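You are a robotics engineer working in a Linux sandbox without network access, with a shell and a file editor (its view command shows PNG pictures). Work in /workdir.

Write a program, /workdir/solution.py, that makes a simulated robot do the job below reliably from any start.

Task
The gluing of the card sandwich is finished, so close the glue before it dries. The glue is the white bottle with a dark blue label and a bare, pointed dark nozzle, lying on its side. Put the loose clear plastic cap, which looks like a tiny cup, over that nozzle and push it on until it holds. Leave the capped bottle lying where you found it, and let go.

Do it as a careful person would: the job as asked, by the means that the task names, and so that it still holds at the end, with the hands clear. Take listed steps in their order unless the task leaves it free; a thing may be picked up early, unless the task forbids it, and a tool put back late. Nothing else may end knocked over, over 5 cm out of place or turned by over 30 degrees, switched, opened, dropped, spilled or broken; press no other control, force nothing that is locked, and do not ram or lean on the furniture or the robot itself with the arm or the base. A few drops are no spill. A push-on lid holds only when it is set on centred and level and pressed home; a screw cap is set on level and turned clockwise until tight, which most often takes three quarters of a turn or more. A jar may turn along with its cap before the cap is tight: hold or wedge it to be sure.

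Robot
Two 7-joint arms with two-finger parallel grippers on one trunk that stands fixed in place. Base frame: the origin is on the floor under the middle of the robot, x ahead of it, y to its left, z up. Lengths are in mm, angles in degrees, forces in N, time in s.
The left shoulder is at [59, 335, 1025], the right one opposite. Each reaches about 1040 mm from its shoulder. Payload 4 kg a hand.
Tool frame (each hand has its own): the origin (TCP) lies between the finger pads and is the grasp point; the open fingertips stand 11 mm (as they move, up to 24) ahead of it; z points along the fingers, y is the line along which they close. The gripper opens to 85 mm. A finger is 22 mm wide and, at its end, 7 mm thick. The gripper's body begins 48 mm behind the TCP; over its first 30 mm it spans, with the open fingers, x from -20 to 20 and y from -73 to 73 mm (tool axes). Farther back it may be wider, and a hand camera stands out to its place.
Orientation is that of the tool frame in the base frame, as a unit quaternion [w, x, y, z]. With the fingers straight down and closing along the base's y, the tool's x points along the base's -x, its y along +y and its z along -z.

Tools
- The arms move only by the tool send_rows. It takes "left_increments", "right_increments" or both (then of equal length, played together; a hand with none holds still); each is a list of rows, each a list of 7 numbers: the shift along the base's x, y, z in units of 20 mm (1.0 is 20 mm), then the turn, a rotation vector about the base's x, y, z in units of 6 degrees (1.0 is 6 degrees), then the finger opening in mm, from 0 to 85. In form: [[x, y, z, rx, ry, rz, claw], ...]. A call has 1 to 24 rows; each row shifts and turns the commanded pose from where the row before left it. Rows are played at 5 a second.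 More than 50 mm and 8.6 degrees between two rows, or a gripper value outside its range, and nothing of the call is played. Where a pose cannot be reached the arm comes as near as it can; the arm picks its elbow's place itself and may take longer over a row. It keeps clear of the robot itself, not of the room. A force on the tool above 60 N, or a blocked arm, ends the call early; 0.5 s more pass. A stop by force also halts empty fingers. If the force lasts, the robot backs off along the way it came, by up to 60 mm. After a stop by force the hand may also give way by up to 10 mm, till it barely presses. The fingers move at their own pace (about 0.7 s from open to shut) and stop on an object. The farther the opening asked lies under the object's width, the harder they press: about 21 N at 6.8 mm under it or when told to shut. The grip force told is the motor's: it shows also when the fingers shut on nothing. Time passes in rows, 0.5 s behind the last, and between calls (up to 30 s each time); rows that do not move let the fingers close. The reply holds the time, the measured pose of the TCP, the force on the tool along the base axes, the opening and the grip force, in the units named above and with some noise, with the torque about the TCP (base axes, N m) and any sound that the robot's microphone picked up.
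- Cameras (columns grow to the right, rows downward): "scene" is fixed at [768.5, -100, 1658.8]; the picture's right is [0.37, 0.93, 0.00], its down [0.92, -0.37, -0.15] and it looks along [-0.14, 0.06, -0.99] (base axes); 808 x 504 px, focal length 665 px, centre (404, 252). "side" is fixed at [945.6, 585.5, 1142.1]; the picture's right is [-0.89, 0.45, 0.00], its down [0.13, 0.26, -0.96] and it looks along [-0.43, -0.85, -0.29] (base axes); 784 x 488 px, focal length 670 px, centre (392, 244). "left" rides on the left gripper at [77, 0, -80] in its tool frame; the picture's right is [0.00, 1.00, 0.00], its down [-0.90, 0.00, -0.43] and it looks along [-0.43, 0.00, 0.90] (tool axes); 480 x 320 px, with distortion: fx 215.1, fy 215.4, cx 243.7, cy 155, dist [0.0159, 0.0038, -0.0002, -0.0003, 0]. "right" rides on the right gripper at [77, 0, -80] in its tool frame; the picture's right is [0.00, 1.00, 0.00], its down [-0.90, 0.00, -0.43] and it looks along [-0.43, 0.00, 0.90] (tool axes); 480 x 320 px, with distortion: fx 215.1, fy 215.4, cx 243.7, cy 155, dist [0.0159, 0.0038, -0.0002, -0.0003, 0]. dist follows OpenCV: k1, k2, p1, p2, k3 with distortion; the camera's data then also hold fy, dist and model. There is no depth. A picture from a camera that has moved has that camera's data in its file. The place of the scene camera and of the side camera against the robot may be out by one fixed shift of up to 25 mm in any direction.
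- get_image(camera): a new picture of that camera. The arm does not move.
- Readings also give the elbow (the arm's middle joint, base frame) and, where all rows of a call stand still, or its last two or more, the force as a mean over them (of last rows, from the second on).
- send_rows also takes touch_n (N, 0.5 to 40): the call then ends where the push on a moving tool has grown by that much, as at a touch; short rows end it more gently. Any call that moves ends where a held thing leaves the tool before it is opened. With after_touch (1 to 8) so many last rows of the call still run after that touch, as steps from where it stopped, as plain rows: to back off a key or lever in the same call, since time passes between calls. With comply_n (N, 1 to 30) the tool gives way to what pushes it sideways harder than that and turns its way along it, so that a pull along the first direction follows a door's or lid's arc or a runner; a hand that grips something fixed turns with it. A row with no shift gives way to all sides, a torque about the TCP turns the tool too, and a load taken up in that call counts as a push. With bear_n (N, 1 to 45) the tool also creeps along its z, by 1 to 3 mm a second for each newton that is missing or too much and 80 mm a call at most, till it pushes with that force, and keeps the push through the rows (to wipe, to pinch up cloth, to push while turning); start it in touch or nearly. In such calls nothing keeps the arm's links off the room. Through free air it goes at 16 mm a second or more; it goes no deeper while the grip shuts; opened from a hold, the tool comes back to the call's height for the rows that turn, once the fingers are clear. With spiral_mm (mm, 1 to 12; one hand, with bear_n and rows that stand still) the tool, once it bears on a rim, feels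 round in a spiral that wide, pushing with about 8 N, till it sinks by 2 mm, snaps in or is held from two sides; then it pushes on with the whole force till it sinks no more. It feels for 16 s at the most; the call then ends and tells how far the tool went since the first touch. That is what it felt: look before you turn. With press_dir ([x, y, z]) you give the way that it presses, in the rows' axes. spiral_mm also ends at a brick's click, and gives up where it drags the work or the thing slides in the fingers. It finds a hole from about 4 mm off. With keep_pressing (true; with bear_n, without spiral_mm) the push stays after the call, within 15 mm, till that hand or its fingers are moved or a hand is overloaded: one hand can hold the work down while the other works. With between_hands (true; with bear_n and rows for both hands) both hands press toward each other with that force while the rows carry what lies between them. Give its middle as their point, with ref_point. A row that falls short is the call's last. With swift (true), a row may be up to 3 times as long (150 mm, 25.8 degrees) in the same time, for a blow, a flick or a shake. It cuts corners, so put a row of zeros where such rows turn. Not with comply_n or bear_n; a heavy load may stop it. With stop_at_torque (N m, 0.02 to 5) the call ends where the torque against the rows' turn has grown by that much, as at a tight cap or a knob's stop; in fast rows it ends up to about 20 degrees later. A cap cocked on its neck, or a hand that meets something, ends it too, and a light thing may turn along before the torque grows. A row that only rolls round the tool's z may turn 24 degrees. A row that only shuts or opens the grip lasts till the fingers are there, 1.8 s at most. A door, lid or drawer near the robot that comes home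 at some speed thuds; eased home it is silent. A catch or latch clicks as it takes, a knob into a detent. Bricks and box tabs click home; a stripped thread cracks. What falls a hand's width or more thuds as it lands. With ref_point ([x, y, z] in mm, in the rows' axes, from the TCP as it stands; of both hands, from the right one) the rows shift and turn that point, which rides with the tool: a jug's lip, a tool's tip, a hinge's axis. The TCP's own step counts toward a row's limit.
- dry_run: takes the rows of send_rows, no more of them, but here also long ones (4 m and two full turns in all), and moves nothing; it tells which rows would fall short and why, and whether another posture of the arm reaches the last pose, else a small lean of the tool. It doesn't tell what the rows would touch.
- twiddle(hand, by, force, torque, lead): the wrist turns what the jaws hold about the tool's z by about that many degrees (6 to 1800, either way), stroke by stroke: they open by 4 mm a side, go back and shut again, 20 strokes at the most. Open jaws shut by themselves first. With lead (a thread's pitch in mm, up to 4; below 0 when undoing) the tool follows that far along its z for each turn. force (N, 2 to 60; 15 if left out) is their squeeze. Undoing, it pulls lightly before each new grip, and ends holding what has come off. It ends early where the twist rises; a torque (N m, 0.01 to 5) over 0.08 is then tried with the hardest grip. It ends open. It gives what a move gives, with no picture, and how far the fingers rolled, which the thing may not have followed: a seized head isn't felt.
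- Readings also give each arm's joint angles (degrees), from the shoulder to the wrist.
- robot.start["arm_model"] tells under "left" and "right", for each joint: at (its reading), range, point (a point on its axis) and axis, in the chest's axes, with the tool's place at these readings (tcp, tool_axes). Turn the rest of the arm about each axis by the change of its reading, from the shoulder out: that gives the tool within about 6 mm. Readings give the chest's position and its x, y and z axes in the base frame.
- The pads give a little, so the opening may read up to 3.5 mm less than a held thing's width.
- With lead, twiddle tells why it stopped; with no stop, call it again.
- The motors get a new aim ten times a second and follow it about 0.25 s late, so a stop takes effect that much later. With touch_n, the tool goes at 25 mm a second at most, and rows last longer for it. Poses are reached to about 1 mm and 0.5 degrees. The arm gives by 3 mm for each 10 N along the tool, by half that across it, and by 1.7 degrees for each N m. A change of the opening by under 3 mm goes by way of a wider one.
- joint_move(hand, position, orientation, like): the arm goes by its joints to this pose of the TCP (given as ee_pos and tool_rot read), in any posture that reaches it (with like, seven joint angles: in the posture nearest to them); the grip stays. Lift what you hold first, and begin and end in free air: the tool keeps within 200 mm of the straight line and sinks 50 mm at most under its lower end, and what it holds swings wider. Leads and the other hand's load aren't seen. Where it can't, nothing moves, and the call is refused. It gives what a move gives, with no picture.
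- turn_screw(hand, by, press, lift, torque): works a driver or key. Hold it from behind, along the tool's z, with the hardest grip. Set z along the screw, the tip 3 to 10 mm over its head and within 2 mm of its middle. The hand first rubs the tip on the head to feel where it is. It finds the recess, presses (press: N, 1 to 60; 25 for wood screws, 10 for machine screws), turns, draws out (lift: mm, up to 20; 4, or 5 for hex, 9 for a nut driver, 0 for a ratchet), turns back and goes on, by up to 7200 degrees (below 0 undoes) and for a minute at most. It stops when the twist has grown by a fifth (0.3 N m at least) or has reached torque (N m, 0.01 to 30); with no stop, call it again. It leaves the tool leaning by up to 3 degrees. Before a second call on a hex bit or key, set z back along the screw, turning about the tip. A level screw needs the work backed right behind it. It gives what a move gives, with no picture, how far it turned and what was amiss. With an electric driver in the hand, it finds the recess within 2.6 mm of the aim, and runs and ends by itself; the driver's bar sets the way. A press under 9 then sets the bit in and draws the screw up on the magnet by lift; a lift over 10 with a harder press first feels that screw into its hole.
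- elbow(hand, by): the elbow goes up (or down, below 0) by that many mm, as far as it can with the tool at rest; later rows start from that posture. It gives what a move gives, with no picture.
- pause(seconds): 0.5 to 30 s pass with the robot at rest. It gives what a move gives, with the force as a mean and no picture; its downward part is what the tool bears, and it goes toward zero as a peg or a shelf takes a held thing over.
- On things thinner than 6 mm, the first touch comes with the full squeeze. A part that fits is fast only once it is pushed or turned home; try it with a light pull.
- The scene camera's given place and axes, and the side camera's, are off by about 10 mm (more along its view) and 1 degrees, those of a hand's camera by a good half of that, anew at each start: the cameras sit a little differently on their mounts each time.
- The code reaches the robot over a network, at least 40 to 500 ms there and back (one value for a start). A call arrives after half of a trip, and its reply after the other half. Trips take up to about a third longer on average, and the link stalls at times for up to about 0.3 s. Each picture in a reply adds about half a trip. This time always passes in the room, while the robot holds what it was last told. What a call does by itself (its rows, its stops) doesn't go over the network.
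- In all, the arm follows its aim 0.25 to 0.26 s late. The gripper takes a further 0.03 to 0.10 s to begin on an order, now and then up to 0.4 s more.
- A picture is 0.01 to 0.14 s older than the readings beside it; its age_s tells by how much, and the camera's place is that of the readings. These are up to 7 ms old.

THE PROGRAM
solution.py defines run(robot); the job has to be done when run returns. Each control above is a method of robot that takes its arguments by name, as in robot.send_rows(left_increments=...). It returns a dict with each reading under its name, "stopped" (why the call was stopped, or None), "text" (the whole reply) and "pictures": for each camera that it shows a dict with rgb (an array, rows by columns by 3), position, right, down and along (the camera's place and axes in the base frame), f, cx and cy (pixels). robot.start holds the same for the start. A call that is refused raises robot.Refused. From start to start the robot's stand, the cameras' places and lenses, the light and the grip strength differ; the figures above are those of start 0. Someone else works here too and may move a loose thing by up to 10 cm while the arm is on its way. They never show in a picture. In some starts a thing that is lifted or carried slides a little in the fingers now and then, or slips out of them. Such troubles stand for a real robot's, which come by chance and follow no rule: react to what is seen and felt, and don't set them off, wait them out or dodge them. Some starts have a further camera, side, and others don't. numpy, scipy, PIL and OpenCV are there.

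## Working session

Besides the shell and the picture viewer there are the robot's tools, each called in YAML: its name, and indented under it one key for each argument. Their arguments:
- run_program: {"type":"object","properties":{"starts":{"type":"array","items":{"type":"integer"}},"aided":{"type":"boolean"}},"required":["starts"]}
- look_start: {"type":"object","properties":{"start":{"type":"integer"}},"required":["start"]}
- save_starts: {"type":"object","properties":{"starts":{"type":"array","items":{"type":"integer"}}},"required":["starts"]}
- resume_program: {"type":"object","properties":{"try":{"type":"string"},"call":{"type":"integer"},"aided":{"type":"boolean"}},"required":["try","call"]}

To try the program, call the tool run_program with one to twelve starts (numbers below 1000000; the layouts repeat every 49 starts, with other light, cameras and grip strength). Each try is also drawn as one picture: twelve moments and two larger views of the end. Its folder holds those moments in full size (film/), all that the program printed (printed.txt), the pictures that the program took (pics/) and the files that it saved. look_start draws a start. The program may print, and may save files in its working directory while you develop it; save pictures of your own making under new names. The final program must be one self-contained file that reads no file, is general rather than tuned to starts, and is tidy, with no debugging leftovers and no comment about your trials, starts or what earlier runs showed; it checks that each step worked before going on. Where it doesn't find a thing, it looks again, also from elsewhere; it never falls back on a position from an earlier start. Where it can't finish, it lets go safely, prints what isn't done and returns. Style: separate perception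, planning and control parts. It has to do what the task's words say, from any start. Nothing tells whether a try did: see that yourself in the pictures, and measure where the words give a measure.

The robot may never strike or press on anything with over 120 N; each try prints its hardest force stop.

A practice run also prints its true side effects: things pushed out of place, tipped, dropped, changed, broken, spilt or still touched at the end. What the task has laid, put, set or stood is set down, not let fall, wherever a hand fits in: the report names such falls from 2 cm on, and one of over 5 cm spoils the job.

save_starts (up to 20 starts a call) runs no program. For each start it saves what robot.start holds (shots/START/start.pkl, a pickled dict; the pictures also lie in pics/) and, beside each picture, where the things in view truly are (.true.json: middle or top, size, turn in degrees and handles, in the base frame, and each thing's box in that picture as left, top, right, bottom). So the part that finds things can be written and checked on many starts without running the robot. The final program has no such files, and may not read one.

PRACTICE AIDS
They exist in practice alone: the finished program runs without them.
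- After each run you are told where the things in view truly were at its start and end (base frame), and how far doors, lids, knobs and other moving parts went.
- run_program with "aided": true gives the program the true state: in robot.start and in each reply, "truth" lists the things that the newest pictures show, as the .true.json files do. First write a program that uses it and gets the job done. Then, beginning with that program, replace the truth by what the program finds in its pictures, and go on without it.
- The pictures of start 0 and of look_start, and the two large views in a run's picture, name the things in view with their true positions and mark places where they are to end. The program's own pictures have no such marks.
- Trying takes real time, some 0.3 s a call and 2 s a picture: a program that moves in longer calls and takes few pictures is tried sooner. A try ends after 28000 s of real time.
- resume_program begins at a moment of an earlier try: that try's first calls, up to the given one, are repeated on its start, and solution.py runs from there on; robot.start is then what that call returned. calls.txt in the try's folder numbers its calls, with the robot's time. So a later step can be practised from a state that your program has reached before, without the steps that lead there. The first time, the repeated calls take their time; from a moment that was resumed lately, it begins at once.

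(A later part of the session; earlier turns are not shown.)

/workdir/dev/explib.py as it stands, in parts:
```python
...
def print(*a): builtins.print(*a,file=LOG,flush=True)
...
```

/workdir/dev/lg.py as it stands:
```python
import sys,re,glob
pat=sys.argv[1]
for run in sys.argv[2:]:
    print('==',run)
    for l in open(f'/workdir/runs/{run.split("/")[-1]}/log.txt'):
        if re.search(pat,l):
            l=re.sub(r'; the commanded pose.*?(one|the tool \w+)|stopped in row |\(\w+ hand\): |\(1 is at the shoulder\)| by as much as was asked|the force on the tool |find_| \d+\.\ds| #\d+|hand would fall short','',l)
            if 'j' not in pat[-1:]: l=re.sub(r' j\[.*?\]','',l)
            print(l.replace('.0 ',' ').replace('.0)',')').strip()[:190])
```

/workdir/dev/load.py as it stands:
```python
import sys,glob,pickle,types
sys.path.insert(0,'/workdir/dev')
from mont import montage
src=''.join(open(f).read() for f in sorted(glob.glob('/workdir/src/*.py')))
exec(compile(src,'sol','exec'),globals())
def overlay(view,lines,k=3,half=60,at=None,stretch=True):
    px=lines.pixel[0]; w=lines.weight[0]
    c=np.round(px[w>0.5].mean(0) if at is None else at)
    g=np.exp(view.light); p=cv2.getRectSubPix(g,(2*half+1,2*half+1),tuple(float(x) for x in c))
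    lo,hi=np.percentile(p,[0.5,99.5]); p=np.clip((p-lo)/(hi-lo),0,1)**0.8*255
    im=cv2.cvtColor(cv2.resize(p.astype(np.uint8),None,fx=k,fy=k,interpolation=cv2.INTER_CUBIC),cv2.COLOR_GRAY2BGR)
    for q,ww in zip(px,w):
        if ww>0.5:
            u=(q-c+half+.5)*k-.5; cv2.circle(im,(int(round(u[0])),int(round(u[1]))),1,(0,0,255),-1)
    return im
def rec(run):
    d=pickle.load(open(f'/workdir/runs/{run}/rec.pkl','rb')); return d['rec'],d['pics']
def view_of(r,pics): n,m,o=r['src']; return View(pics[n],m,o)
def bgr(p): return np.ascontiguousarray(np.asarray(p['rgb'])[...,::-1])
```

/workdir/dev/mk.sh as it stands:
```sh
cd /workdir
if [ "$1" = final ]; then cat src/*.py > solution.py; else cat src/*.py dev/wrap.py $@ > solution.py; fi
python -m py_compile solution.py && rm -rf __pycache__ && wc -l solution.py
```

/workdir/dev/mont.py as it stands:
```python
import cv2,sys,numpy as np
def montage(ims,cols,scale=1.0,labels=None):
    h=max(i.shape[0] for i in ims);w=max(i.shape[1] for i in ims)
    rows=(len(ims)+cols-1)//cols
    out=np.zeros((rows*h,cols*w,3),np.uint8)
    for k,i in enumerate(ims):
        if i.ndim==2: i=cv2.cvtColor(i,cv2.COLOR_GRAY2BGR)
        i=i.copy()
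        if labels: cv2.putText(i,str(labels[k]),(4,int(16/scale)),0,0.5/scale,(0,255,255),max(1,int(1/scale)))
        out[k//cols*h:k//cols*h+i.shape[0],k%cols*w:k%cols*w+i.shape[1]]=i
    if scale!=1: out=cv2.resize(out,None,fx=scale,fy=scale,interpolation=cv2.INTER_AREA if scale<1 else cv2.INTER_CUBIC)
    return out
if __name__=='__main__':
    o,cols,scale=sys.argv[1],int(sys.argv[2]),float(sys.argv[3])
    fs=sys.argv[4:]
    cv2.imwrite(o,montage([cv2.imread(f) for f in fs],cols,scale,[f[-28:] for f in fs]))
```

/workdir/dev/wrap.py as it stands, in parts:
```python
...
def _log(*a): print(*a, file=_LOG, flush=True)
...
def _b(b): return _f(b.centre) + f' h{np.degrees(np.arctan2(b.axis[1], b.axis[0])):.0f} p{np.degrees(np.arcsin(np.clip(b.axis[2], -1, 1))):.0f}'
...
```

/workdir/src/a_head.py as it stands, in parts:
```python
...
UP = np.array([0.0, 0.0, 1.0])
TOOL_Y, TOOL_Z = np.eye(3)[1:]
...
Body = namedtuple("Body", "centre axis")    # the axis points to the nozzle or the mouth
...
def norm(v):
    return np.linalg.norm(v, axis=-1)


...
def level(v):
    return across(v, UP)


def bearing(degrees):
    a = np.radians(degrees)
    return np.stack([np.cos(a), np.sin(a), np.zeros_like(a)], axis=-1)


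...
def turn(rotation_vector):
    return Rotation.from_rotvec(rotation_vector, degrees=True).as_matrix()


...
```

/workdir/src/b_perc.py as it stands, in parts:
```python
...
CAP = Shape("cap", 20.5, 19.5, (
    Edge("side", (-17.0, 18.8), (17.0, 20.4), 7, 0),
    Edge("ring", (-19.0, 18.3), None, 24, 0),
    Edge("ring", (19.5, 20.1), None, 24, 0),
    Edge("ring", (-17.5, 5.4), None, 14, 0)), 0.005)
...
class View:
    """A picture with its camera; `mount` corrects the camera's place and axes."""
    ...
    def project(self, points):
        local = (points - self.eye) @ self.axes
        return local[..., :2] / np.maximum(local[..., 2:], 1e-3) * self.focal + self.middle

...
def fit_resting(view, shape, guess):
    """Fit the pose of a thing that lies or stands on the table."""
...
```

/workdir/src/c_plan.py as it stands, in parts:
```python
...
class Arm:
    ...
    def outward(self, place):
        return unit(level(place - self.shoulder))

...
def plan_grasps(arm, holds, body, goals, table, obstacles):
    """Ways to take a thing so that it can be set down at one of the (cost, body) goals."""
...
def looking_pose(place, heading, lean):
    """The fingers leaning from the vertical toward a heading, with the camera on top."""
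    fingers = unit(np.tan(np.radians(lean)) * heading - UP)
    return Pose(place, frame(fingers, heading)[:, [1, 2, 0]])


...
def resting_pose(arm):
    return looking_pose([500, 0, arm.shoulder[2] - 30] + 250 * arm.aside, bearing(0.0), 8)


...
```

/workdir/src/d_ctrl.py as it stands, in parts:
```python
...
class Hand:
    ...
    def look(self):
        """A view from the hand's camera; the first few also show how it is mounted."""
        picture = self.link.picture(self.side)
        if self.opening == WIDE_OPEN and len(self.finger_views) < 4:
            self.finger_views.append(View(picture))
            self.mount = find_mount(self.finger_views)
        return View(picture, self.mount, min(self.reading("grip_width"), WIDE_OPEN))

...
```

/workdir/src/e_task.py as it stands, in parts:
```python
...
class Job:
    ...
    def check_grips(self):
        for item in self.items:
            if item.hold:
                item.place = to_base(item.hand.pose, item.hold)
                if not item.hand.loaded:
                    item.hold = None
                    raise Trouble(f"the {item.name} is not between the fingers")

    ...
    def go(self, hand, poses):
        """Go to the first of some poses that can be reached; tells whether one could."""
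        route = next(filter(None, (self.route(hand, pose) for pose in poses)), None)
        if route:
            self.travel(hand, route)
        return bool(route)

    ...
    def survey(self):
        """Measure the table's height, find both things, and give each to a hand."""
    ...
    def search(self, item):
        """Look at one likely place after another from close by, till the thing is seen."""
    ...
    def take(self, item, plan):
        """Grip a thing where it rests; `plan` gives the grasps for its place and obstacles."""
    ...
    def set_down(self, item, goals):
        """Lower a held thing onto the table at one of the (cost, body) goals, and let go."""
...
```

```bash
cd /workdir && for r in 011_start7 011_start8 012_start0 012_start9 012_start12 012_start15; do echo == $r; grep -v '^ \|dry' runs/$r/log.txt | grep -B2 '^[0-9].*left the tool' | cut -c1-170; done; ls runs/012_start12 runs/012_start12/film
```

```text
== 011_start7
67 t134 put_back>set_down R n10 (749.0 -198.3 810.6) F(1.8 0.5 4.5) ask34.0 w35.5 g7.2 og0.0 j[53, 118, -74, -97]    
68 t135 put_back>set_down R n20 (748.6 -198.6 811.0) F(1.0 1.1 1.9) ask34.0 w35.3 g5.5 og0.0 j[53, 118, -74, -97] 2 stopped in row 3 (right hand): the force on the tool c
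69 t137 put_back>set_down R n2 (747.4 -198.1 811.7) F(0.9 -0.7 0.5) ask34.0 w34.6 g0.2 og0.1 j[53, 118, -74, -97]  stopped in row 2 (right hand): the held thing left the 
== 011_start8
27 t71 fetch_bottle>take R n3 (794.3 -99.7 793.9) F(-0.2 0.1 0.7) ask37.3 w39.3 g5.3 og29.0 j[45, 133, -59, -109]    
35 t77 bring_together>inspect_cap L n17 (754.7 165.0 820.9) F(0.4 -0.1 0.2) ask32.0 w39.9 g28.9 og5.0 j[97, 52, -25, -116]    
41 t81 join>bring_together R n24 (794.2 -88.4 810.8) F(0.4 -0.4 0.5) ask37.3 w37.3 g0.2 og29.4 j[47, 143, -55, -70]  stopped in row 10 (right hand): the held thing left t
--
62 t111 bring_together>inspect_cap L n2 (755.9 165.5 819.8) F(0.6 0.7 -0.5) ask32.0 w39.9 g29.4 og4.1 j[98, 50, -30, -110]    
65 t113 bring_together>inspect_cap L n5 (751.7 160.7 817.9) F(-0.4 0.4 -0.5) ask32.0 w39.9 g28.6 og5.4 j[106, 0, -36, -113]    
70 t119 join>bring_together R n24 (795.6 -69.8 820.3) F(0.4 0.4 -0.5) ask37.1 w37.1 g0.1 og29.3 j[63, 149, -32, 27]  stopped in row 21 (right hand): the held thing left t
== 012_start0
30 t83 fetch_bottle>take R n3 (794.2 -199.6 792.3) F(0.2 0.2 0.7) ask36.5 w39.2 g6.1 og20.3 j[42, 56, 67, 34]    
36 t89 bring_together>inspect_cap L n12 (791.6 69.5 818.6) F(-0.1 0.9 -1.0) ask32.0 w39.9 g20.9 og5.9 j[83, 68, -29, -128]    
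39 t97 join>bring_together R n24 (792.7 -162.6 806.7) F(-0.3 -0.5 -0.6) ask36.5 w36.5 g1.1 og20.3 j[47, 43, 58, -85]  stopped in row 24 (right hand): the held thing left 
--
60 t132 bring_together>inspect_cap L n4 (791.3 68.6 818.0) F(-0.3 0.2 0.8) ask32.0 w39.9 g19.7 og6.3 j[84, 65, -29, -125]    
63 t135 join>bring_together R n8 (791.8 -151.2 810.6) F(0.2 -0.1 -1.4) ask36.9 w38.6 g5.7 og20.3 j[61, 46, 44, -137]    
66 t141 join>bring_together L n7 (795.6 -8.3 822.5) F(-0.5 -0.4 0.3) ask32.0 w31.5 g0.0 og5.4 j[67, 41, 15, -90]  stopped in row 7 (left hand): the held thing left the to
== 012_start9
48 t100 join>bring_together R n24 (843.0 -78.2 832.5) F(0.3 0.5 -0.9) ask37.3 w39.3 g5.0 og30.9 j[65, 151, -17, 6]    
49 t103 join>bring_together R n14 (844.0 -39.0 810.0) F(0.0 -0.3 -0.6) ask37.3 w39.3 g5.0 og31.3 j[68, 149, -5, 68]    
52 t106 join>bring_together L n9 (829.0 110.7 825.2) F(-0.8 -0.1 -0.3) ask32.0 w31.7 g0.0 og4.8 j[56, 30, 33, -92]  stopped in row 9 (left hand): the held thing left the 
--
!! take>reach_over the cap does not lie still
847 t1764 withdraw>set_down R n24 (841.5 -151.4 825.1) F(0.2 -0.2 -1.3) ask37.3 w39.3 g5.5 og0.1 j[63, 113, -40, -24]    
848 t1768 withdraw>set_down R n13 (842.5 -149.1 811.8) F(-0.4 -0.5 1.8) ask37.3 w37.4 g1.0 og0.0 j[48, 111, -58, -99]  stopped in row 13 (right hand): the held thing left
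== 012_start12
36 t80 fetch_bottle>take R n3 (794.6 -198.4 792.8) F(-0.4 0.1 1.7) ask35.9 w39.3 g6.4 og17.6 j[44, 148, -61, -111]    
44 t86 bring_together>inspect_cap L n12 (791.4 68.5 820.5) F(0.6 -0.8 -0.1) ask32.0 w39.8 g18.1 og6.2 j[82, 46, -7, -83]    
50 t92 join>bring_together R n24 (792.7 -166.6 819.7) F(-0.7 -0.4 0.5) ask35.9 w36.3 g0.1 og18.0 j[58, 151, -46, 26]  stopped in row 24 (right hand): the held thing left 
--
95 t163 join>draw_back L n9 (758.6 130.6 884.8) F(0.3 0.2 -0.7) ask56.0 w56.2 g0.1 og13.5 j[80, 36, 21, -82]    
96 t165 join>draw_back L n3 (758.7 130.5 884.6) F(-0.3 0.5 0.4) ask85.0 w85.6 g0.1 og12.6 j[80, 36, 21, -82]    
101 t170 put_back>set_down R n24 (795.5 -141.9 851.1) F(0.1 1.0 -0.2) ask33.1 w33.0 g0.1 og0.0 j[69, 150, -31, -25]  stopped in row 15 (right hand): the held thing left t
--
127 t214 fetch_bottle>take R n3 (852.2 -101.0 795.6) F(0.7 0.4 0.0) ask36.0 w39.1 g4.6 og0.1 j[41, 151, -46, 121]    
129 t217 fetch_bottle>take R n3 (852.2 -101.0 795.6) F(-0.7 -0.1 0.1) ask35.8 w39.1 g6.4 og0.0 j[41, 151, -46, 121]    
136 t221 put_back>set_down R n24 (842.9 -115.4 815.2) F(-0.5 0.4 0.4) ask35.8 w35.7 g0.1 og0.0 j[45, 144, -48, 88]  stopped in row 8 (right hand): the held thing left the
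--
156 t261 fetch_bottle>take R n3 (865.5 -97.6 794.9) F(-0.1 -0.2 0.9) ask36.6 w39.2 g3.7 og0.0 j[34, 149, -50, 113]    
158 t264 fetch_bottle>take R n3 (865.5 -97.6 794.9) F(-1.1 -1.3 -0.4) ask36.2 w39.2 g6.6 og0.0 j[34, 149, -50, 113]    
165 t269 put_back>set_down R n24 (839.3 -135.5 823.9) F(0.2 -0.3 1.2) ask36.2 w36.3 g0.0 og0.0 j[42, 137, -55, 36]  stopped in row 16 (right hand): the held thing left th
== 012_start15
36 t82 bring_together>inspect_cap L n17 (812.4 178.1 820.1) F(0.5 -0.2 0.1) ask32.0 w40.3 g27.2 og6.6 j[85, 40, -10, -80]    
42 t89 join>bring_together R n24 (842.7 -78.2 832.1) F(1.1 -0.4 -1.3) ask37.3 w39.3 g6.2 og26.1 j[65, 150, -17, 8]    
43 t92 join>bring_together R n14 (842.0 -39.8 811.3) F(-0.1 -0.2 0.0) ask37.3 w37.1 g0.0 og26.7 j[69, 149, -5, 65]  stopped in row 14 (right hand): the held thing left th
runs/012_start12:
calls.txt
film
film.png
log.txt
pics
printed.txt
rec.pkl
solution.py

runs/012_start12/film:
00_0s.png
01_25s.png
02_52s.png
03_72s.png
04_92s.png
05_109s.png
06_138s.png
07_170s.png
08_205s.png
09_247s.png
10_297s.png
11_332s.png
```

```bash
cd /workdir && cat > dev/t_ly.py <<'E'
from load import *
ims=[];lab=[]
for run,ns in (('012_start0',(74,78,82)),('012_start9',(60,78,82))):
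    R,P=rec(run)
    for r in R:
        if r['fn']=='find_resting' and r['src'][0] in ns:
            v=view_of(r,P); T=r['truth']['cap']; c=np.array(T['centre'])
            px=v.project(c)
            im=cv2.getRectSubPix(bgr(P[r['src'][0]]),(110,110),tuple(float(x) for x in px))
            im=cv2.resize(im,None,fx=4,fy=4,interpolation=cv2.INTER_CUBIC).astype(float)
            lo,hi=np.percentile(im,[0.5,99.7]); ims.append(np.uint8(np.clip((im-lo)/(hi-lo),0,1)*255)); lab.append(f"{run} {r['src'][0]}")
            print(run,r['src'][0],T['yaw'],[ (d,round(fit_resting(v,CAP,Body(c,bearing(T['yaw']+d)))[1],2)) for d in (0,90,180,270)],[round(fit_resting(v,CAP,Body(c,a))[1],2) for a in (-UP,UP)])
cv2.imwrite('/workdir/v/m.png',montage(ims,3,1,lab))
E
python dev/t_ly.py
```

```text
012_start0 74 -34.0 [(0, np.float64(0.44)), (90, np.float64(0.28)), (180, np.float64(0.45)), (270, np.float64(0.32))] [np.float64(0.21), np.float64(0.22)]
012_start0 78 -34.0 [(0, np.float64(0.13)), (90, np.float64(0.11)), (180, np.float64(0.08)), (270, np.float64(0.23))] [np.float64(0.26), np.float64(0.18)]
012_start0 82 -34.0 [(0, np.float64(0.67)), (90, np.float64(0.36)), (180, np.float64(0.62)), (270, np.float64(0.42))] [np.float64(0.28), np.float64(0.26)]
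012_start9 60 -58.0 [(0, np.float64(0.37)), (90, np.float64(0.33)), (180, np.float64(0.34)), (270, np.float64(0.29))] [np.float64(0.54), np.float64(0.74)]
012_start9 78 18.0 [(0, np.float64(0.54)), (90, np.float64(0.34)), (180, np.float64(0.52)), (270, np.float64(0.28))] [np.float64(0.28), np.float64(0.23)]
012_start9 82 18.0 [(0, np.float64(0.12)), (90, np.float64(0.12)), (180, np.float64(0.04)), (270, np.float64(0.07))] [np.float64(0.31), np.float64(0.21)]
```

View /workdir/v/m.png

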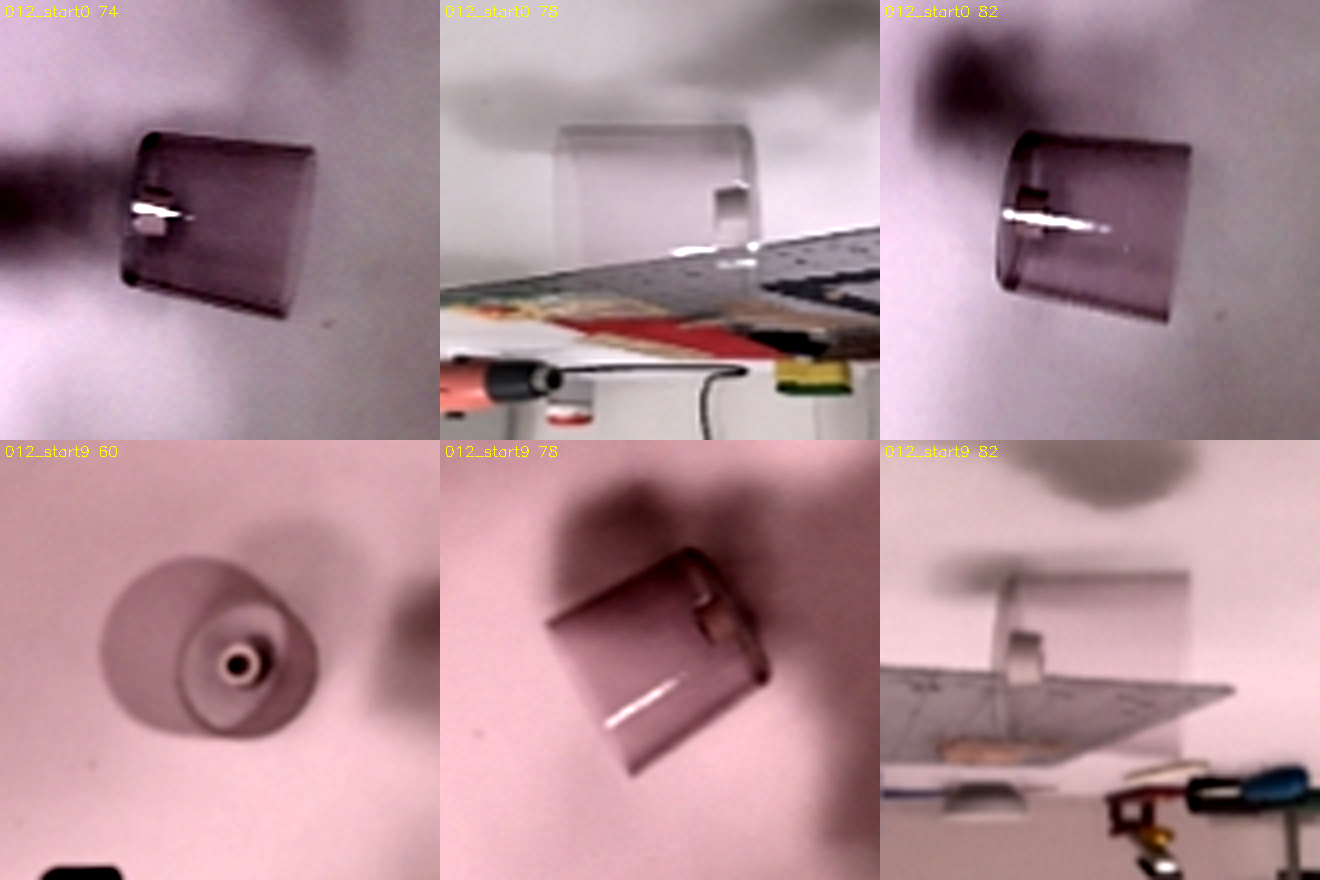

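```bash
cd /workdir && PYTHONPATH=dev python - <<'E'
from load import *
R,P=rec('012_start9')
for r in R:
    if r['src'][0] in (60,78): print(r['truth']['cap'])
print(R[3]['truth']['bottle'])
import pickle
s=pickle.load(open('shots/0/start.pkl','rb')); print(s['arm_model']['left']['range'])
E
cat > dev/x_lay.py <<'E'


def _run(robot):
    """Lay the cap on its side in several ways and take pictures of it."""
    job = Job(robot); job.survey(); cap = job.cap; hand = cap.hand; arm = hand.arm
    rng = np.random.default_rng(int(abs(robot.start['left_ee_pos'][0]) * 10 + job.hands[0].mount[0] * 1000) % 99991)
    job.go(job.bottle.hand, [resting_pose(job.bottle.hand.arm)])
    known = [None]
    real = globals()['find_resting']
    def truthful(view, shape, table, *a):
        if known[0] is None: return real(view, shape, table, *a)
        t = _TRUTH['cap']; ax = bearing(t['yaw'] + 90.0) if 60 < t['tilt'] < 120 else UP * np.sign(t['tilt'] - 90)
        if abs(ax[2]) < .5 and ax @ known[0] < 0: ax = -ax
        _REC.append(dict(fn='lying', src=view.src, table=table, centre=np.array(t['centre']), axis=ax, n=t['n']))
        return [(Body(np.array(t['centre']), ax), 0.9)]
    globals()['find_resting'] = truthful
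    for k in range(4):
        try:
            place = level((cap.home or cap.place).centre) + [rng.uniform(-60, 10), rng.uniform(-120, 0), job.table + 19.5]
            goals = [(rng.uniform(0, 12), Body(place, a)) for a in bearing(np.arange(0.0, 360, 15))]
            if k == 2: goals += [(-15, Body(place, UP))]
            holds = [(0.0, Body(13 * TOOL_Z, turn(lean * TOOL_Y) @ TOOL_Z)) for lean in range(0, 360, 15)]
            if not cap.hold:
                job.take(cap, lambda b, o: plan_grasps(arm, holds, b, goals, b.centre[2] - 19.5, o))
            job.set_down(cap, goals)
            known[0] = cap.place.axis
            _log('LAID', _b(cap.place))
            job.search(cap)
            _log('LIES', _b(cap.place))
            c = cap.place.centre
            for j in range(5):
                out = turn(rng.uniform(-35, 35) * UP) @ arm.outward(c)
                lean = rng.uniform(35, 75)
                pose = looking_pose(c + rng.uniform(45, 110) * UP - rng.uniform(30, 130) * out + level(rng.normal(0, 20, 3)), out, lean)
                if job.go(hand, [pose]): truthful(hand.look(), CAP, job.table)
        except Trouble: 
            with contextlib.suppress(Trouble): job.check_grips()
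E
sh dev/mk.sh dev/x_lay.py
```

```text
1335 solution.pyTraceback (most recent call last):
  File "<stdin>", line 1, in <module>
  File "/workdir/dev/load.py", line 3, in <module>
    from mont import montage
  File "/workdir/dev/mont.py", line 1, in <module>
    import cv2,sys,numpy as np
ModuleNotFoundError: No module named 'cv2'
```

run_program:
  starts: [1,2,4,5,6,10,13,16]
  aided: true

```text
start 1: the program ran to its end; ended at 270 s after 152 calls; force stops 0; side effects: glue bottle/cap tipped; picture: runs/013_start1/film.png
truly, at the start (base frame, mm): glue bottle middle [741.0, -213.0, 779.0], turned 155.0 degrees; clear glue cap middle [770.0, 100.0, 779.0], turned -90.0 degrees
truly, at the end (base frame, mm): glue bottle middle [741.0, -213.0, 779.0], turned 155.0 degrees; clear glue cap middle [734.0, 91.0, 780.0], turned 76.0 degrees; inner tile bottom flap middle [1002.0, 8.0, 763.0], turned to 12.1 degrees (shut 180.0, open 0.0); inner tile left flap middle [1039.0, 42.0, 763.0], turned to 16.1 degrees (shut 180.0, open 0.0); outer tile bottom flap middle [1045.0, 134.0, 763.0], turned to 10.1 degrees (shut 180.0, open 0.0); bread tile middle [1038.0, 8.0, 762.0], turned -91.0 degrees
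truly, parts that move: inner tile bottom flap turns from 180 (shut) to 0 (open) degrees: 12.1 at the start, 12.1 to 12.1 on the way, 12.1 at the end; inner tile right flap turns from 180 (shut) to 0 (open) degrees: 28.1 at the start, 28.1 to 28.1 on the way, 28.1 at the end; outer tile bottom flap turns from 180 (shut) to 0 (open) degrees: 10.1 at the start, 10.1 to 10.1 on the way, 10.1 at the end; inner tile left flap turns from 180 (shut) to 0 (open) degrees: 16.1 at the start, 16.1 to 16.1 on the way, 16.1 at the end; outer tile right flap turns from 180 (shut) to 0 (open) degrees: 14.1 at the start, 14.1 to 14.1 on the way, 14.1 at the end; outer tile left flap turns from 180 (shut) to 0 (open) degrees: 9.1 at the start, 9.1 to 9.1 on the way, 9.1 at the end; outer tile top flap turns from 180 (shut) to 0 (open) degrees: 30.1 at the start, 30.1 to 30.1 on the way, 30.1 at the end; inner tile top flap turns from 180 (shut) to 0 (open) degrees: 34.1 at the start, 34.1 to 34.1 on the way, 34.1 at the end

start 2: the program ran to its end; ended at 246 s after 164 calls; force stops 0; side effects: glue bottle/cap tipped; picture: runs/013_start2/film.png
truly, at the start (base frame, mm): glue bottle middle [791.0, -113.0, 779.0], turned 155.0 degrees; clear glue cap middle [820.0, 200.0, 779.0], turned -90.0 degrees
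truly, at the end (base frame, mm): glue bottle middle [791.0, -113.0, 779.0], turned 155.0 degrees; clear glue cap middle [769.0, 109.0, 780.0], turned 45.0 degrees; inner tile bottom flap middle [1052.0, 108.0, 763.0], turned to 12.1 degrees (shut 180.0, open 0.0); paper triangle middle [1053.0, -34.0, 762.0], its own corners [[1045.0, -30.0, 762.0], [1049.0, -47.0, 762.0], [1049.0, -47.0, 762.0], [1064.0, -26.0, 762.0]], 100% lying open; bread tile middle [1088.0, 108.0, 762.0], turned -91.0 degrees; inner tile right flap middle [1088.0, 74.0, 765.0], turned to 28.1 degrees (shut 180.0, open 0.0); inner tile left flap middle [1089.0, 142.0, 763.0], turned to 16.1 degrees (shut 180.0, open 0.0); grey craft mat middle [1100.0, 50.0, 761.0], turned -90.0 degrees; printed box card middle [993.0, -170.0, 762.0], turned -108.0 degrees; outer tile bottom flap middle [1095.0, 234.0, 763.0], turned to 10.1 degrees (shut 180.0, open 0.0); inner tile top flap middle [1124.0, 108.0, 765.0], turned to 34.1 degrees (shut 180.0, open 0.0); outer tile right flap middle [1127.0, 196.0, 763.0], turned to 14.1 degrees (shut 180.0, open 0.0); dyed paper strip middle [1089.0, -106.0, 765.0], its own corners [[1056.0, -126.0, 767.0], [1066.0, -141.0, 769.0], [1123.0, -86.0, 762.0], [1123.0, -86.0, 762.0]], 100% lying open; bread tile middle [1131.0, 231.0, 762.0], turned -96.0 degrees; kraft paper offcut middle [1044.0, -176.0, 762.0], its own corners [[1035.0, -167.0, 762.0], [1037.0, -175.0, 762.0], [1052.0, -189.0, 762.0], [1052.0, -171.0, 762.0]], 100% lying open; dyed paper strip middle [1109.0, -80.0, 763.0], its own corners [[1056.0, -96.0, 762.0], [1062.0, -108.0, 763.0], [1161.0, -65.0, 764.0], [1157.0, -50.0, 763.0]], 100% lying open
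truly, parts that move: inner tile bottom flap turns from 180 (shut) to 0 (open) degrees: 12.1 at the start, 12.1 to 12.1 on the way, 12.1 at the end; inner tile right flap turns from 180 (shut) to 0 (open) degrees: 28.1 at the start, 28.1 to 28.1 on the way, 28.1 at the end; inner tile left flap turns from 180 (shut) to 0 (open) degrees: 16.1 at the start, 16.1 to 16.1 on the way, 16.1 at the end; outer tile bottom flap turns from 180 (shut) to 0 (open) degrees: 10.1 at the start, 10.1 to 10.1 on the way, 10.1 at the end; outer tile right flap turns from 180 (shut) to 0 (open) degrees: 14.1 at the start, 14.1 to 14.1 on the way, 14.1 at the end; outer tile left flap turns from 180 (shut) to 0 (open) degrees: 9.1 at the start, 9.1 to 9.1 on the way, 9.1 at the end; inner tile top flap turns from 180 (shut) to 0 (open) degrees: 34.1 at the start, 34.1 to 34.1 on the way, 34.1 at the end; outer tile top flap turns from 180 (shut) to 0 (open) degrees: 30.1 at the start, 30.1 to 30.1 on the way, 30.1 at the end

start 4: the program ran to its end; ended at 222 s after 157 calls; force stops 0; side effects: glue bottle/cap tipped; picture: runs/013_start4/film.png
truly, at the start (base frame, mm): glue bottle middle [741.0, -163.0, 779.0], turned 155.0 degrees; clear glue cap middle [770.0, 150.0, 779.0], turned -90.0 degrees
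truly, at the end (base frame, mm): glue bottle middle [741.0, -163.0, 779.0], turned 155.0 degrees; clear glue cap middle [762.0, 92.0, 780.0], turned -15.0 degrees; inner tile bottom flap middle [1002.0, 58.0, 763.0], turned to 12.1 degrees (shut 180.0, open 0.0); inner tile left flap middle [1039.0, 92.0, 763.0], turned to 16.1 degrees (shut 180.0, open 0.0); outer tile bottom flap middle [1045.0, 184.0, 763.0], turned to 10.1 degrees (shut 180.0, open 0.0); bread tile middle [1038.0, 58.0, 762.0], turned -91.0 degrees; inner tile right flap middle [1038.0, 24.0, 765.0], turned to 28.1 degrees (shut 180.0, open 0.0); outer tile right flap middle [1077.0, 146.0, 763.0], turned to 14.1 degrees (shut 180.0, open 0.0); paper triangle middle [1003.0, -84.0, 762.0], its own corners [[995.0, -80.0, 762.0], [999.0, -97.0, 762.0], [999.0, -97.0, 762.0], [1014.0, -75.0, 762.0]], 100% lying open; grey craft mat middle [1050.0, 0.0, 761.0], turned -90.0 degrees; bread tile middle [1080.0, 181.0, 762.0], turned -96.0 degrees; inner tile top flap middle [1074.0, 58.0, 765.0], turned to 34.1 degrees (shut 180.0, open 0.0); outer tile left flap middle [1084.0, 215.0, 763.0], turned to 9.1 degrees (shut 180.0, open 0.0)
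truly, parts that move: inner tile bottom flap turns from 180 (shut) to 0 (open) degrees: 12.1 at the start, 12.1 to 12.1 on the way, 12.1 at the end; inner tile right flap turns from 180 (shut) to 0 (open) degrees: 28.1 at the start, 28.1 to 28.1 on the way, 28.1 at the end; outer tile bottom flap turns from 180 (shut) to 0 (open) degrees: 10.1 at the start, 10.1 to 10.1 on the way, 10.1 at the end; inner tile left flap turns from 180 (shut) to 0 (open) degrees: 16.1 at the start, 16.1 to 16.1 on the way, 16.1 at the end; outer tile right flap turns from 180 (shut) to 0 (open) degrees: 14.1 at the start, 14.1 to 14.1 on the way, 14.1 at the end; outer tile left flap turns from 180 (shut) to 0 (open) degrees: 9.1 at the start, 9.1 to 9.1 on the way, 9.1 at the end; inner tile top flap turns from 180 (shut) to 0 (open) degrees: 34.1 at the start, 34.1 to 34.1 on the way, 34.1 at the end; outer tile top flap turns from 180 (shut) to 0 (open) degrees: 30.1 at the start, 30.1 to 30.1 on the way, 30.1 at the end

start 5: the program ran to its end; ended at 202 s after 152 calls; force stops 0; side effects: glue bottle/cap tipped; picture: runs/013_start5/film.png
truly, at the start (base frame, mm): glue bottle middle [791.0, -163.0, 779.0], turned 155.0 degrees; clear glue cap middle [820.0, 150.0, 779.0], turned -90.0 degrees
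truly, at the end (base frame, mm): glue bottle middle [825.0, -120.0, 780.0], turned 143.0 degrees; clear glue cap middle [782.0, 125.0, 780.0], turned 119.0 degrees; inner tile bottom flap middle [1052.0, 58.0, 763.0], turned to 12.1 degrees (shut 180.0, open 0.0); inner tile left flap middle [1089.0, 92.0, 763.0], turned to 16.1 degrees (shut 180.0, open 0.0); bread tile middle [1088.0, 58.0, 762.0], turned -91.0 degrees; outer tile bottom flap middle [1095.0, 184.0, 763.0], turned to 10.1 degrees (shut 180.0, open 0.0); inner tile right flap middle [1088.0, 24.0, 765.0], turned to 28.1 degrees (shut 180.0, open 0.0); grey craft mat middle [1100.0, 0.0, 761.0], turned -90.0 degrees
truly, parts that move: inner tile bottom flap turns from 180 (shut) to 0 (open) degrees: 12.1 at the start, 12.1 to 12.1 on the way, 12.1 at the end; inner tile right flap turns from 180 (shut) to 0 (open) degrees: 28.1 at the start, 28.1 to 28.1 on the way, 28.1 at the end; inner tile left flap turns from 180 (shut) to 0 (open) degrees: 16.1 at the start, 16.1 to 16.1 on the way, 16.1 at the end; outer tile bottom flap turns from 180 (shut) to 0 (open) degrees: 10.1 at the start, 10.1 to 10.1 on the way, 10.1 at the end; outer tile right flap turns from 180 (shut) to 0 (open) degrees: 14.1 at the start, 14.1 to 14.1 on the way, 14.1 at the end; inner tile top flap turns from 180 (shut) to 0 (open) degrees: 34.1 at the start, 34.1 to 34.1 on the way, 34.1 at the end; outer tile left flap turns from 180 (shut) to 0 (open) degrees: 9.1 at the start, 9.1 to 9.1 on the way, 9.1 at the end; outer tile top flap turns from 180 (shut) to 0 (open) degrees: 30.1 at the start, 30.1 to 30.1 on the way, 30.1 at the end

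start 6: the program ran to its end; ended at 259 s after 153 calls; force stops 0; side effects: glue bottle/cap tipped; picture: runs/013_start6/film.png
truly, at the start (base frame, mm): glue bottle middle [791.0, -213.0, 779.0], turned 155.0 degrees; clear glue cap middle [820.0, 100.0, 779.0], turned -90.0 degrees
truly, at the end (base frame, mm): glue bottle middle [791.0, -213.0, 779.0], turned 155.0 degrees; clear glue cap middle [764.0, 31.0, 780.0], turned 12.0 degrees; inner tile bottom flap middle [1052.0, 8.0, 763.0], turned to 12.1 degrees (shut 180.0, open 0.0); inner tile left flap middle [1089.0, 42.0, 763.0], turned to 16.1 degrees (shut 180.0, open 0.0); bread tile middle [1088.0, 8.0, 762.0], turned -91.0 degrees; inner tile right flap middle [1088.0, -26.0, 765.0], turned to 28.1 degrees (shut 180.0, open 0.0); paper triangle middle [1053.0, -134.0, 762.0], its own corners [[1045.0, -130.0, 762.0], [1049.0, -147.0, 762.0], [1049.0, -147.0, 762.0], [1064.0, -126.0, 762.0]], 100% lying open; outer tile bottom flap middle [1095.0, 134.0, 763.0], turned to 10.1 degrees (shut 180.0, open 0.0); grey craft mat middle [1100.0, -50.0, 761.0], turned -90.0 degrees; inner tile top flap middle [1124.0, 8.0, 765.0], turned to 34.1 degrees (shut 180.0, open 0.0); outer tile right flap middle [1127.0, 96.0, 763.0], turned to 14.1 degrees (shut 180.0, open 0.0); bread tile middle [1130.0, 131.0, 762.0], turned -96.0 degrees; printed box card middle [993.0, -270.0, 762.0], turned -108.0 degrees; outer tile left flap middle [1134.0, 165.0, 763.0], turned to 9.1 degrees (shut 180.0, open 0.0); dyed paper strip middle [1089.0, -206.0, 765.0], its own corners [[1056.0, -226.0, 767.0], [1066.0, -241.0, 769.0], [1123.0, -186.0, 762.0], [1123.0, -186.0, 762.0]], 100%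 lying open
truly, parts that move: inner tile bottom flap turns from 180 (shut) to 0 (open) degrees: 12.1 at the start, 12.1 to 12.1 on the way, 12.1 at the end; inner tile right flap turns from 180 (shut) to 0 (open) degrees: 28.1 at the start, 28.1 to 28.1 on the way, 28.1 at the end; inner tile left flap turns from 180 (shut) to 0 (open) degrees: 16.1 at the start, 16.1 to 16.1 on the way, 16.1 at the end; outer tile bottom flap turns from 180 (shut) to 0 (open) degrees: 10.1 at the start, 10.1 to 10.1 on the way, 10.1 at the end; outer tile right flap turns from 180 (shut) to 0 (open) degrees: 14.1 at the start, 14.1 to 14.1 on the way, 14.1 at the end; inner tile top flap turns from 180 (shut) to 0 (open) degrees: 34.1 at the start, 34.1 to 34.1 on the way, 34.1 at the end; outer tile left flap turns from 180 (shut) to 0 (open) degrees: 9.1 at the start, 9.1 to 9.1 on the way, 9.1 at the end; outer tile top flap turns from 180 (shut) to 0 (open) degrees: 30.1 at the start, 30.1 to 30.1 on the way, 30.1 at the end

start 10: the program ran to its end; ended at 227 s after 154 calls; force stops 0; side effects: glue bottle/cap tipped; picture: runs/013_start10/film.png
truly, at the start (base frame, mm): glue bottle middle [741.0, -163.0, 779.0], turned 155.0 degrees
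truly, at the end (base frame, mm): glue bottle middle [741.0, -163.0, 779.0], turned 155.0 degrees; clear glue cap middle [729.0, 88.0, 780.0], turned -178.0 degrees; inner tile bottom flap middle [1002.0, 58.0, 763.0], turned to 12.1 degrees (shut 180.0, open 0.0); inner tile left flap middle [1039.0, 92.0, 763.0], turned to 16.1 degrees (shut 180.0, open 0.0); bread tile middle [1038.0, 58.0, 762.0], turned -91.0 degrees; inner tile right flap middle [1038.0, 24.0, 765.0], turned to 28.1 degrees (shut 180.0, open 0.0); paper triangle middle [1003.0, -84.0, 762.0], its own corners [[995.0, -80.0, 762.0], [999.0, -97.0, 762.0], [999.0, -97.0, 762.0], [1014.0, -75.0, 762.0]], 100% lying open; outer tile bottom flap middle [1045.0, 184.0, 763.0], turned to 10.1 degrees (shut 180.0, open 0.0); grey craft mat middle [1050.0, 0.0, 761.0], turned -90.0 degrees; inner tile top flap middle [1074.0, 58.0, 765.0], turned to 34.1 degrees (shut 180.0, open 0.0); outer tile right flap middle [1077.0, 146.0, 763.0], turned to 14.1 degrees (shut 180.0, open 0.0); printed box card middle [943.0, -220.0, 762.0], turned -108.0 degrees; bread tile middle [1080.0, 181.0, 762.0], turned -96.0 degrees
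truly, parts that move: inner tile bottom flap turns from 180 (shut) to 0 (open) degrees: 12.1 at the start, 12.1 to 12.1 on the way, 12.1 at the end; inner tile right flap turns from 180 (shut) to 0 (open) degrees: 28.1 at the start, 28.1 to 28.1 on the way, 28.1 at the end; inner tile left flap turns from 180 (shut) to 0 (open) degrees: 16.1 at the start, 16.1 to 16.1 on the way, 16.1 at the end; outer tile bottom flap turns from 180 (shut) to 0 (open) degrees: 10.1 at the start, 10.1 to 10.1 on the way, 10.1 at the end; outer tile right flap turns from 180 (shut) to 0 (open) degrees: 14.1 at the start, 14.1 to 14.1 on the way, 14.1 at the end; inner tile top flap turns from 180 (shut) to 0 (open) degrees: 34.1 at the start, 34.1 to 34.1 on the way, 34.1 at the end; outer tile left flap turns from 180 (shut) to 0 (open) degrees: 9.1 at the start, 9.1 to 9.1 on the way, 9.1 at the end; outer tile top flap turns from 180 (shut) to 0 (open) degrees: 30.1 at the start, 30.1 to 30.1 on the way, 30.1 at the end

start 13: the program ran to its end; ended at 229 s after 153 calls; force stops 0; side effects: glue bottle/cap tipped; picture: runs/013_start13/film.png
truly, at the start (base frame, mm): glue bottle middle [741.0, -213.0, 779.0], turned 155.0 degrees; clear glue cap middle [770.0, 100.0, 779.0], turned -90.0 degrees; printed box card middle [943.0, -270.0, 762.0], turned -108.0 degrees
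truly, at the end (base frame, mm): glue bottle middle [741.0, -213.0, 779.0], turned 155.0 degrees; clear glue cap middle [747.0, -2.0, 780.0], turned 77.0 degrees; inner tile bottom flap middle [1002.0, 9.0, 763.0], turned to 12.1 degrees (shut 180.0, open 0.0); bread tile middle [1038.0, 8.0, 762.0], turned -91.0 degrees; paper triangle middle [1003.0, -134.0, 762.0], its own corners [[995.0, -130.0, 762.0], [999.0, -147.0, 762.0], [999.0, -147.0, 762.0], [1014.0, -125.0, 762.0]], 100% lying open; inner tile right flap middle [1038.0, -26.0, 765.0], turned to 28.1 degrees (shut 180.0, open 0.0); inner tile left flap middle [1039.0, 43.0, 763.0], turned to 16.1 degrees (shut 180.0, open 0.0); grey craft mat middle [1050.0, -50.0, 761.0], turned -90.0 degrees; outer tile bottom flap middle [1045.0, 135.0, 763.0], turned to 10.1 degrees (shut 180.0, open 0.0); inner tile top flap middle [1074.0, 8.0, 765.0], turned to 34.1 degrees (shut 180.0, open 0.0); printed box card middle [943.0, -270.0, 762.0], turned -108.0 degrees; outer tile right flap middle [1077.0, 97.0, 763.0], turned to 14.1 degrees (shut 180.0, open 0.0); bread tile middle [1080.0, 131.0, 762.0], turned -96.0 degrees; dyed paper strip middle [1039.0, -206.0, 765.0], its own corners [[1006.0, -226.0, 767.0], [1016.0, -241.0, 769.0], [1073.0, -185.0, 762.0], [1073.0, -185.0, 762.0]], 100% lying open; dyed paper strip middle [1059.0, -179.0, 763.0], its own corners [[1006.0, -196.0, 762.0], [1012.0, -208.0, 763.0], [1111.0, -165.0, 764.0], [1107.0, -149.0, 763.0]], 100% lying open; outer tile left flap middle [1084.0, 165.0, 763.0], turned to 9.1 degrees (shut 180.0, open 0.0)
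truly, parts that move: inner tile bottom flap turns from 180 (shut) to 0 (open) degrees: 12.1 at the start, 12.1 to 12.1 on the way, 12.1 at the end; inner tile right flap turns from 180 (shut) to 0 (open) degrees: 28.1 at the start, 28.1 to 28.1 on the way, 28.1 at the end; outer tile bottom flap turns from 180 (shut) to 0 (open) degrees: 10.1 at the start, 10.1 to 10.1 on the way, 10.1 at the end; inner tile left flap turns from 180 (shut) to 0 (open) degrees: 16.1 at the start, 16.1 to 16.1 on the way, 16.1 at the end; outer tile right flap turns from 180 (shut) to 0 (open) degrees: 14.1 at the start, 14.1 to 14.1 on the way, 14.1 at the end; inner tile top flap turns from 180 (shut) to 0 (open) degrees: 34.1 at the start, 34.1 to 34.1 on the way, 34.1 at the end; outer tile left flap turns from 180 (shut) to 0 (open) degrees: 9.1 at the start, 9.1 to 9.1 on the way, 9.1 at the end; outer tile top flap turns from 180 (shut) to 0 (open) degrees: 30.1 at the start, 30.1 to 30.1 on the way, 30.1 at the end

start 16: the program ran to its end; ended at 229 s after 152 calls; force stops 0; side effects: glue bottle/cap tipped; picture: runs/013_start16/film.png
truly, at the start (base frame, mm): glue bottle middle [741.0, -163.0, 779.0], turned 155.0 degrees; clear glue cap middle [770.0, 150.0, 779.0], turned -90.0 degrees
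truly, at the end (base frame, mm): glue bottle middle [741.0, -163.0, 779.0], turned 155.0 degrees; clear glue cap middle [765.0, 62.0, 779.0], turned 148.0 degrees; inner tile bottom flap middle [1002.0, 58.0, 763.0], turned to 12.1 degrees (shut 180.0, open 0.0); inner tile left flap middle [1039.0, 92.0, 763.0], turned to 16.1 degrees (shut 180.0, open 0.0); bread tile middle [1038.0, 58.0, 762.0], turned -91.0 degrees; outer tile bottom flap middle [1045.0, 184.0, 763.0], turned to 10.1 degrees (shut 180.0, open 0.0); inner tile right flap middle [1038.0, 24.0, 765.0], turned to 28.1 degrees (shut 180.0, open 0.0); grey craft mat middle [1050.0, 0.0, 761.0], turned -90.0 degrees; outer tile right flap middle [1077.0, 146.0, 763.0], turned to 14.1 degrees (shut 180.0, open 0.0); inner tile top flap middle [1074.0, 58.0, 765.0], turned to 34.1 degrees (shut 180.0, open 0.0); bread tile middle [1080.0, 181.0, 762.0], turned -96.0 degrees; outer tile left flap middle [1084.0, 215.0, 763.0], turned to 9.1 degrees (shut 180.0, open 0.0); printed box card middle [943.0, -220.0, 762.0], turned -108.0 degrees
truly, parts that move: inner tile bottom flap turns from 180 (shut) to 0 (open) degrees: 12.1 at the start, 12.1 to 12.1 on the way, 12.1 at the end; inner tile right flap turns from 180 (shut) to 0 (open) degrees: 28.1 at the start, 28.1 to 28.1 on the way, 28.1 at the end; inner tile left flap turns from 180 (shut) to 0 (open) degrees: 16.1 at the start, 16.1 to 16.1 on the way, 16.1 at the end; outer tile bottom flap turns from 180 (shut) to 0 (open) degrees: 10.1 at the start, 10.1 to 10.1 on the way, 10.1 at the end; outer tile right flap turns from 180 (shut) to 0 (open) degrees: 14.1 at the start, 14.1 to 14.1 on the way, 14.1 at the end; inner tile top flap turns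 from 180 (shut) to 0 (open) degrees: 34.1 at the start, 34.1 to 34.1 on the way, 34.1 at the end; outer tile left flap turns from 180 (shut) to 0 (open) degrees: 9.1 at the start, 9.1 to 9.1 on the way, 9.1 at the end; outer tile top flap turns from 180 (shut) to 0 (open) degrees: 30.1 at the start, 30.1 to 30.1 on the way, 30.1 at the end
```

```bash
cd /workdir && python dev/lg.py '!!|LAID|LIES' 013_start1 013_start2 013_start5 013_start16 | paste -sd' ' | sed 's/==/\n==/g'; grep -h '!!' runs/013*/log.txt | sort | uniq -c
cat > dev/capset.py <<'E'
from load import *
import os
def build():
    D=[]
    for f in sorted(glob.glob('/workdir/runs/01[1-9]*/rec.pkl')):
        run=f.split('/')[-2]; R,P=rec(run); seen=[]
        for r in R:
            if r['fn']=='lying':
                if r['n']!=r['src'][0]: continue
                c,ax,tb=r['centre'],r['axis'],r['table']
            elif r['fn']=='find_resting' and r['args'][0]=='cap' and 'cap' in r['truth']:
                T=r['truth']['cap']; c=np.array(T['centre']); tb=r['args'][1]
                if 60<T['tilt']<120:
                    if run=='012_start0': ax=bearing(T['yaw']-90.)
                    elif run=='012_start9': ax=bearing(T['yaw']+90.)
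                    else: continue
                else: ax=UP*np.sign(T['tilt']-90)
            else: continue
            p=P[r['src'][0]]; eye=np.array(p['position'])
            if any(norm(eye-e)<15 and norm(c-cc)<3 for e,cc in seen): continue
            seen.append((eye,c))
            D.append(dict(run=run,n=r['src'][0],pic=p,mount=r['src'][1],opening=r['src'][2],c=c,ax=ax,table=tb))
    pickle.dump(D,open('/workdir/v/capset.pkl','wb')); return D
def data(): return pickle.load(open('/workdir/v/capset.pkl','rb'))
def V(d): return View(d['pic'],d['mount'],d['opening'])
if __name__=='__main__':
    D=build(); print(len(D),[sum(round(d['ax'][2])==k for d in D) for k in(-1,0,1)])
    L=[d for d in D if abs(d['ax'][2])<.5][::4][:40]; ims=[];lab=[]
    for d in L:
        v=V(d); px=v.project(d['c']); s=int(215/((d['c']-v.eye)@v.axes[:,2])*75)
        im=cv2.getRectSubPix(np.exp(v.light),(s,s),tuple(float(x) for x in px)); im=cv2.resize(im,(160,160),interpolation=cv2.INTER_CUBIC)
        lo,hi=np.percentile(im,[1,99]); ims.append(cv2.cvtColor(np.uint8(np.clip((im-lo)/(hi-lo),0,1)*255),cv2.COLOR_GRAY2BGR)); lab.append('')
    cv2.imwrite('/workdir/v/m.png',montage(ims,8,1,lab))
E
python dev/capset.py; nproc
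```

```text
== 013_start1 LAID (778.7 -13.9 780.6) h-30 p-0 LIES (778 -11 780) h-28 p-0 LAID (773.7 6.2 780.4) h-90 p0 LIES (779 5 780) h-90 p-0 LAID (763.7 61.9 780.2) h-15 p0 LIES (763 59 780) h-14 p-0 LAID (730.9 77.4 781.7) h-15 p0 LIES (734 91 780) h-14 p-0 
== 013_start2 LAID (800.5 175 781.6) h-45 p0 LIES (806 176 780) h-46 p-0 LAID (778.4 154.3 780.4) h-60 p0 LIES (778 151 780) h-60 p-0 LAID (777.3 108.3 780.6) h30 p-0 LIES (776 110 780) h31 p-0 LAID (766.5 107.2 780.6) h-45 p0 LIES (769 109 780) h-45 p-0 
== 013_start5 LAID (809.4 54 783.1) h-60 p-0 LIES (808 50 780) h-61 p-0 LAID (819.5 128.4 781) h-30 p0 LIES (822 128 780) h-31 p-0 LAID (803 122.5 778.8) h-30 p-0 LIES (806 129 779) h-28 p-0 LAID (783 120.7 779.2) h30 p0 LIES (782 125 780) h29 p-0 
== 013_start16 LAID (759.8 127.9 781.8) h-45 p-0 LIES (759 127 780) h-46 p-0 LAID (762.4 72.9 781.2) h-75 p0 LIES (756 70 780) h-74 p-0 LAID (767.6 97.8 781.9) h-75 p-0 LIES (764 92 780) h-67 p-0 LAID (769.9 62.1 782.5) h-105 p0 LIES (765 62 779) h-122 p0
330 [110, 218, 2]
2
```

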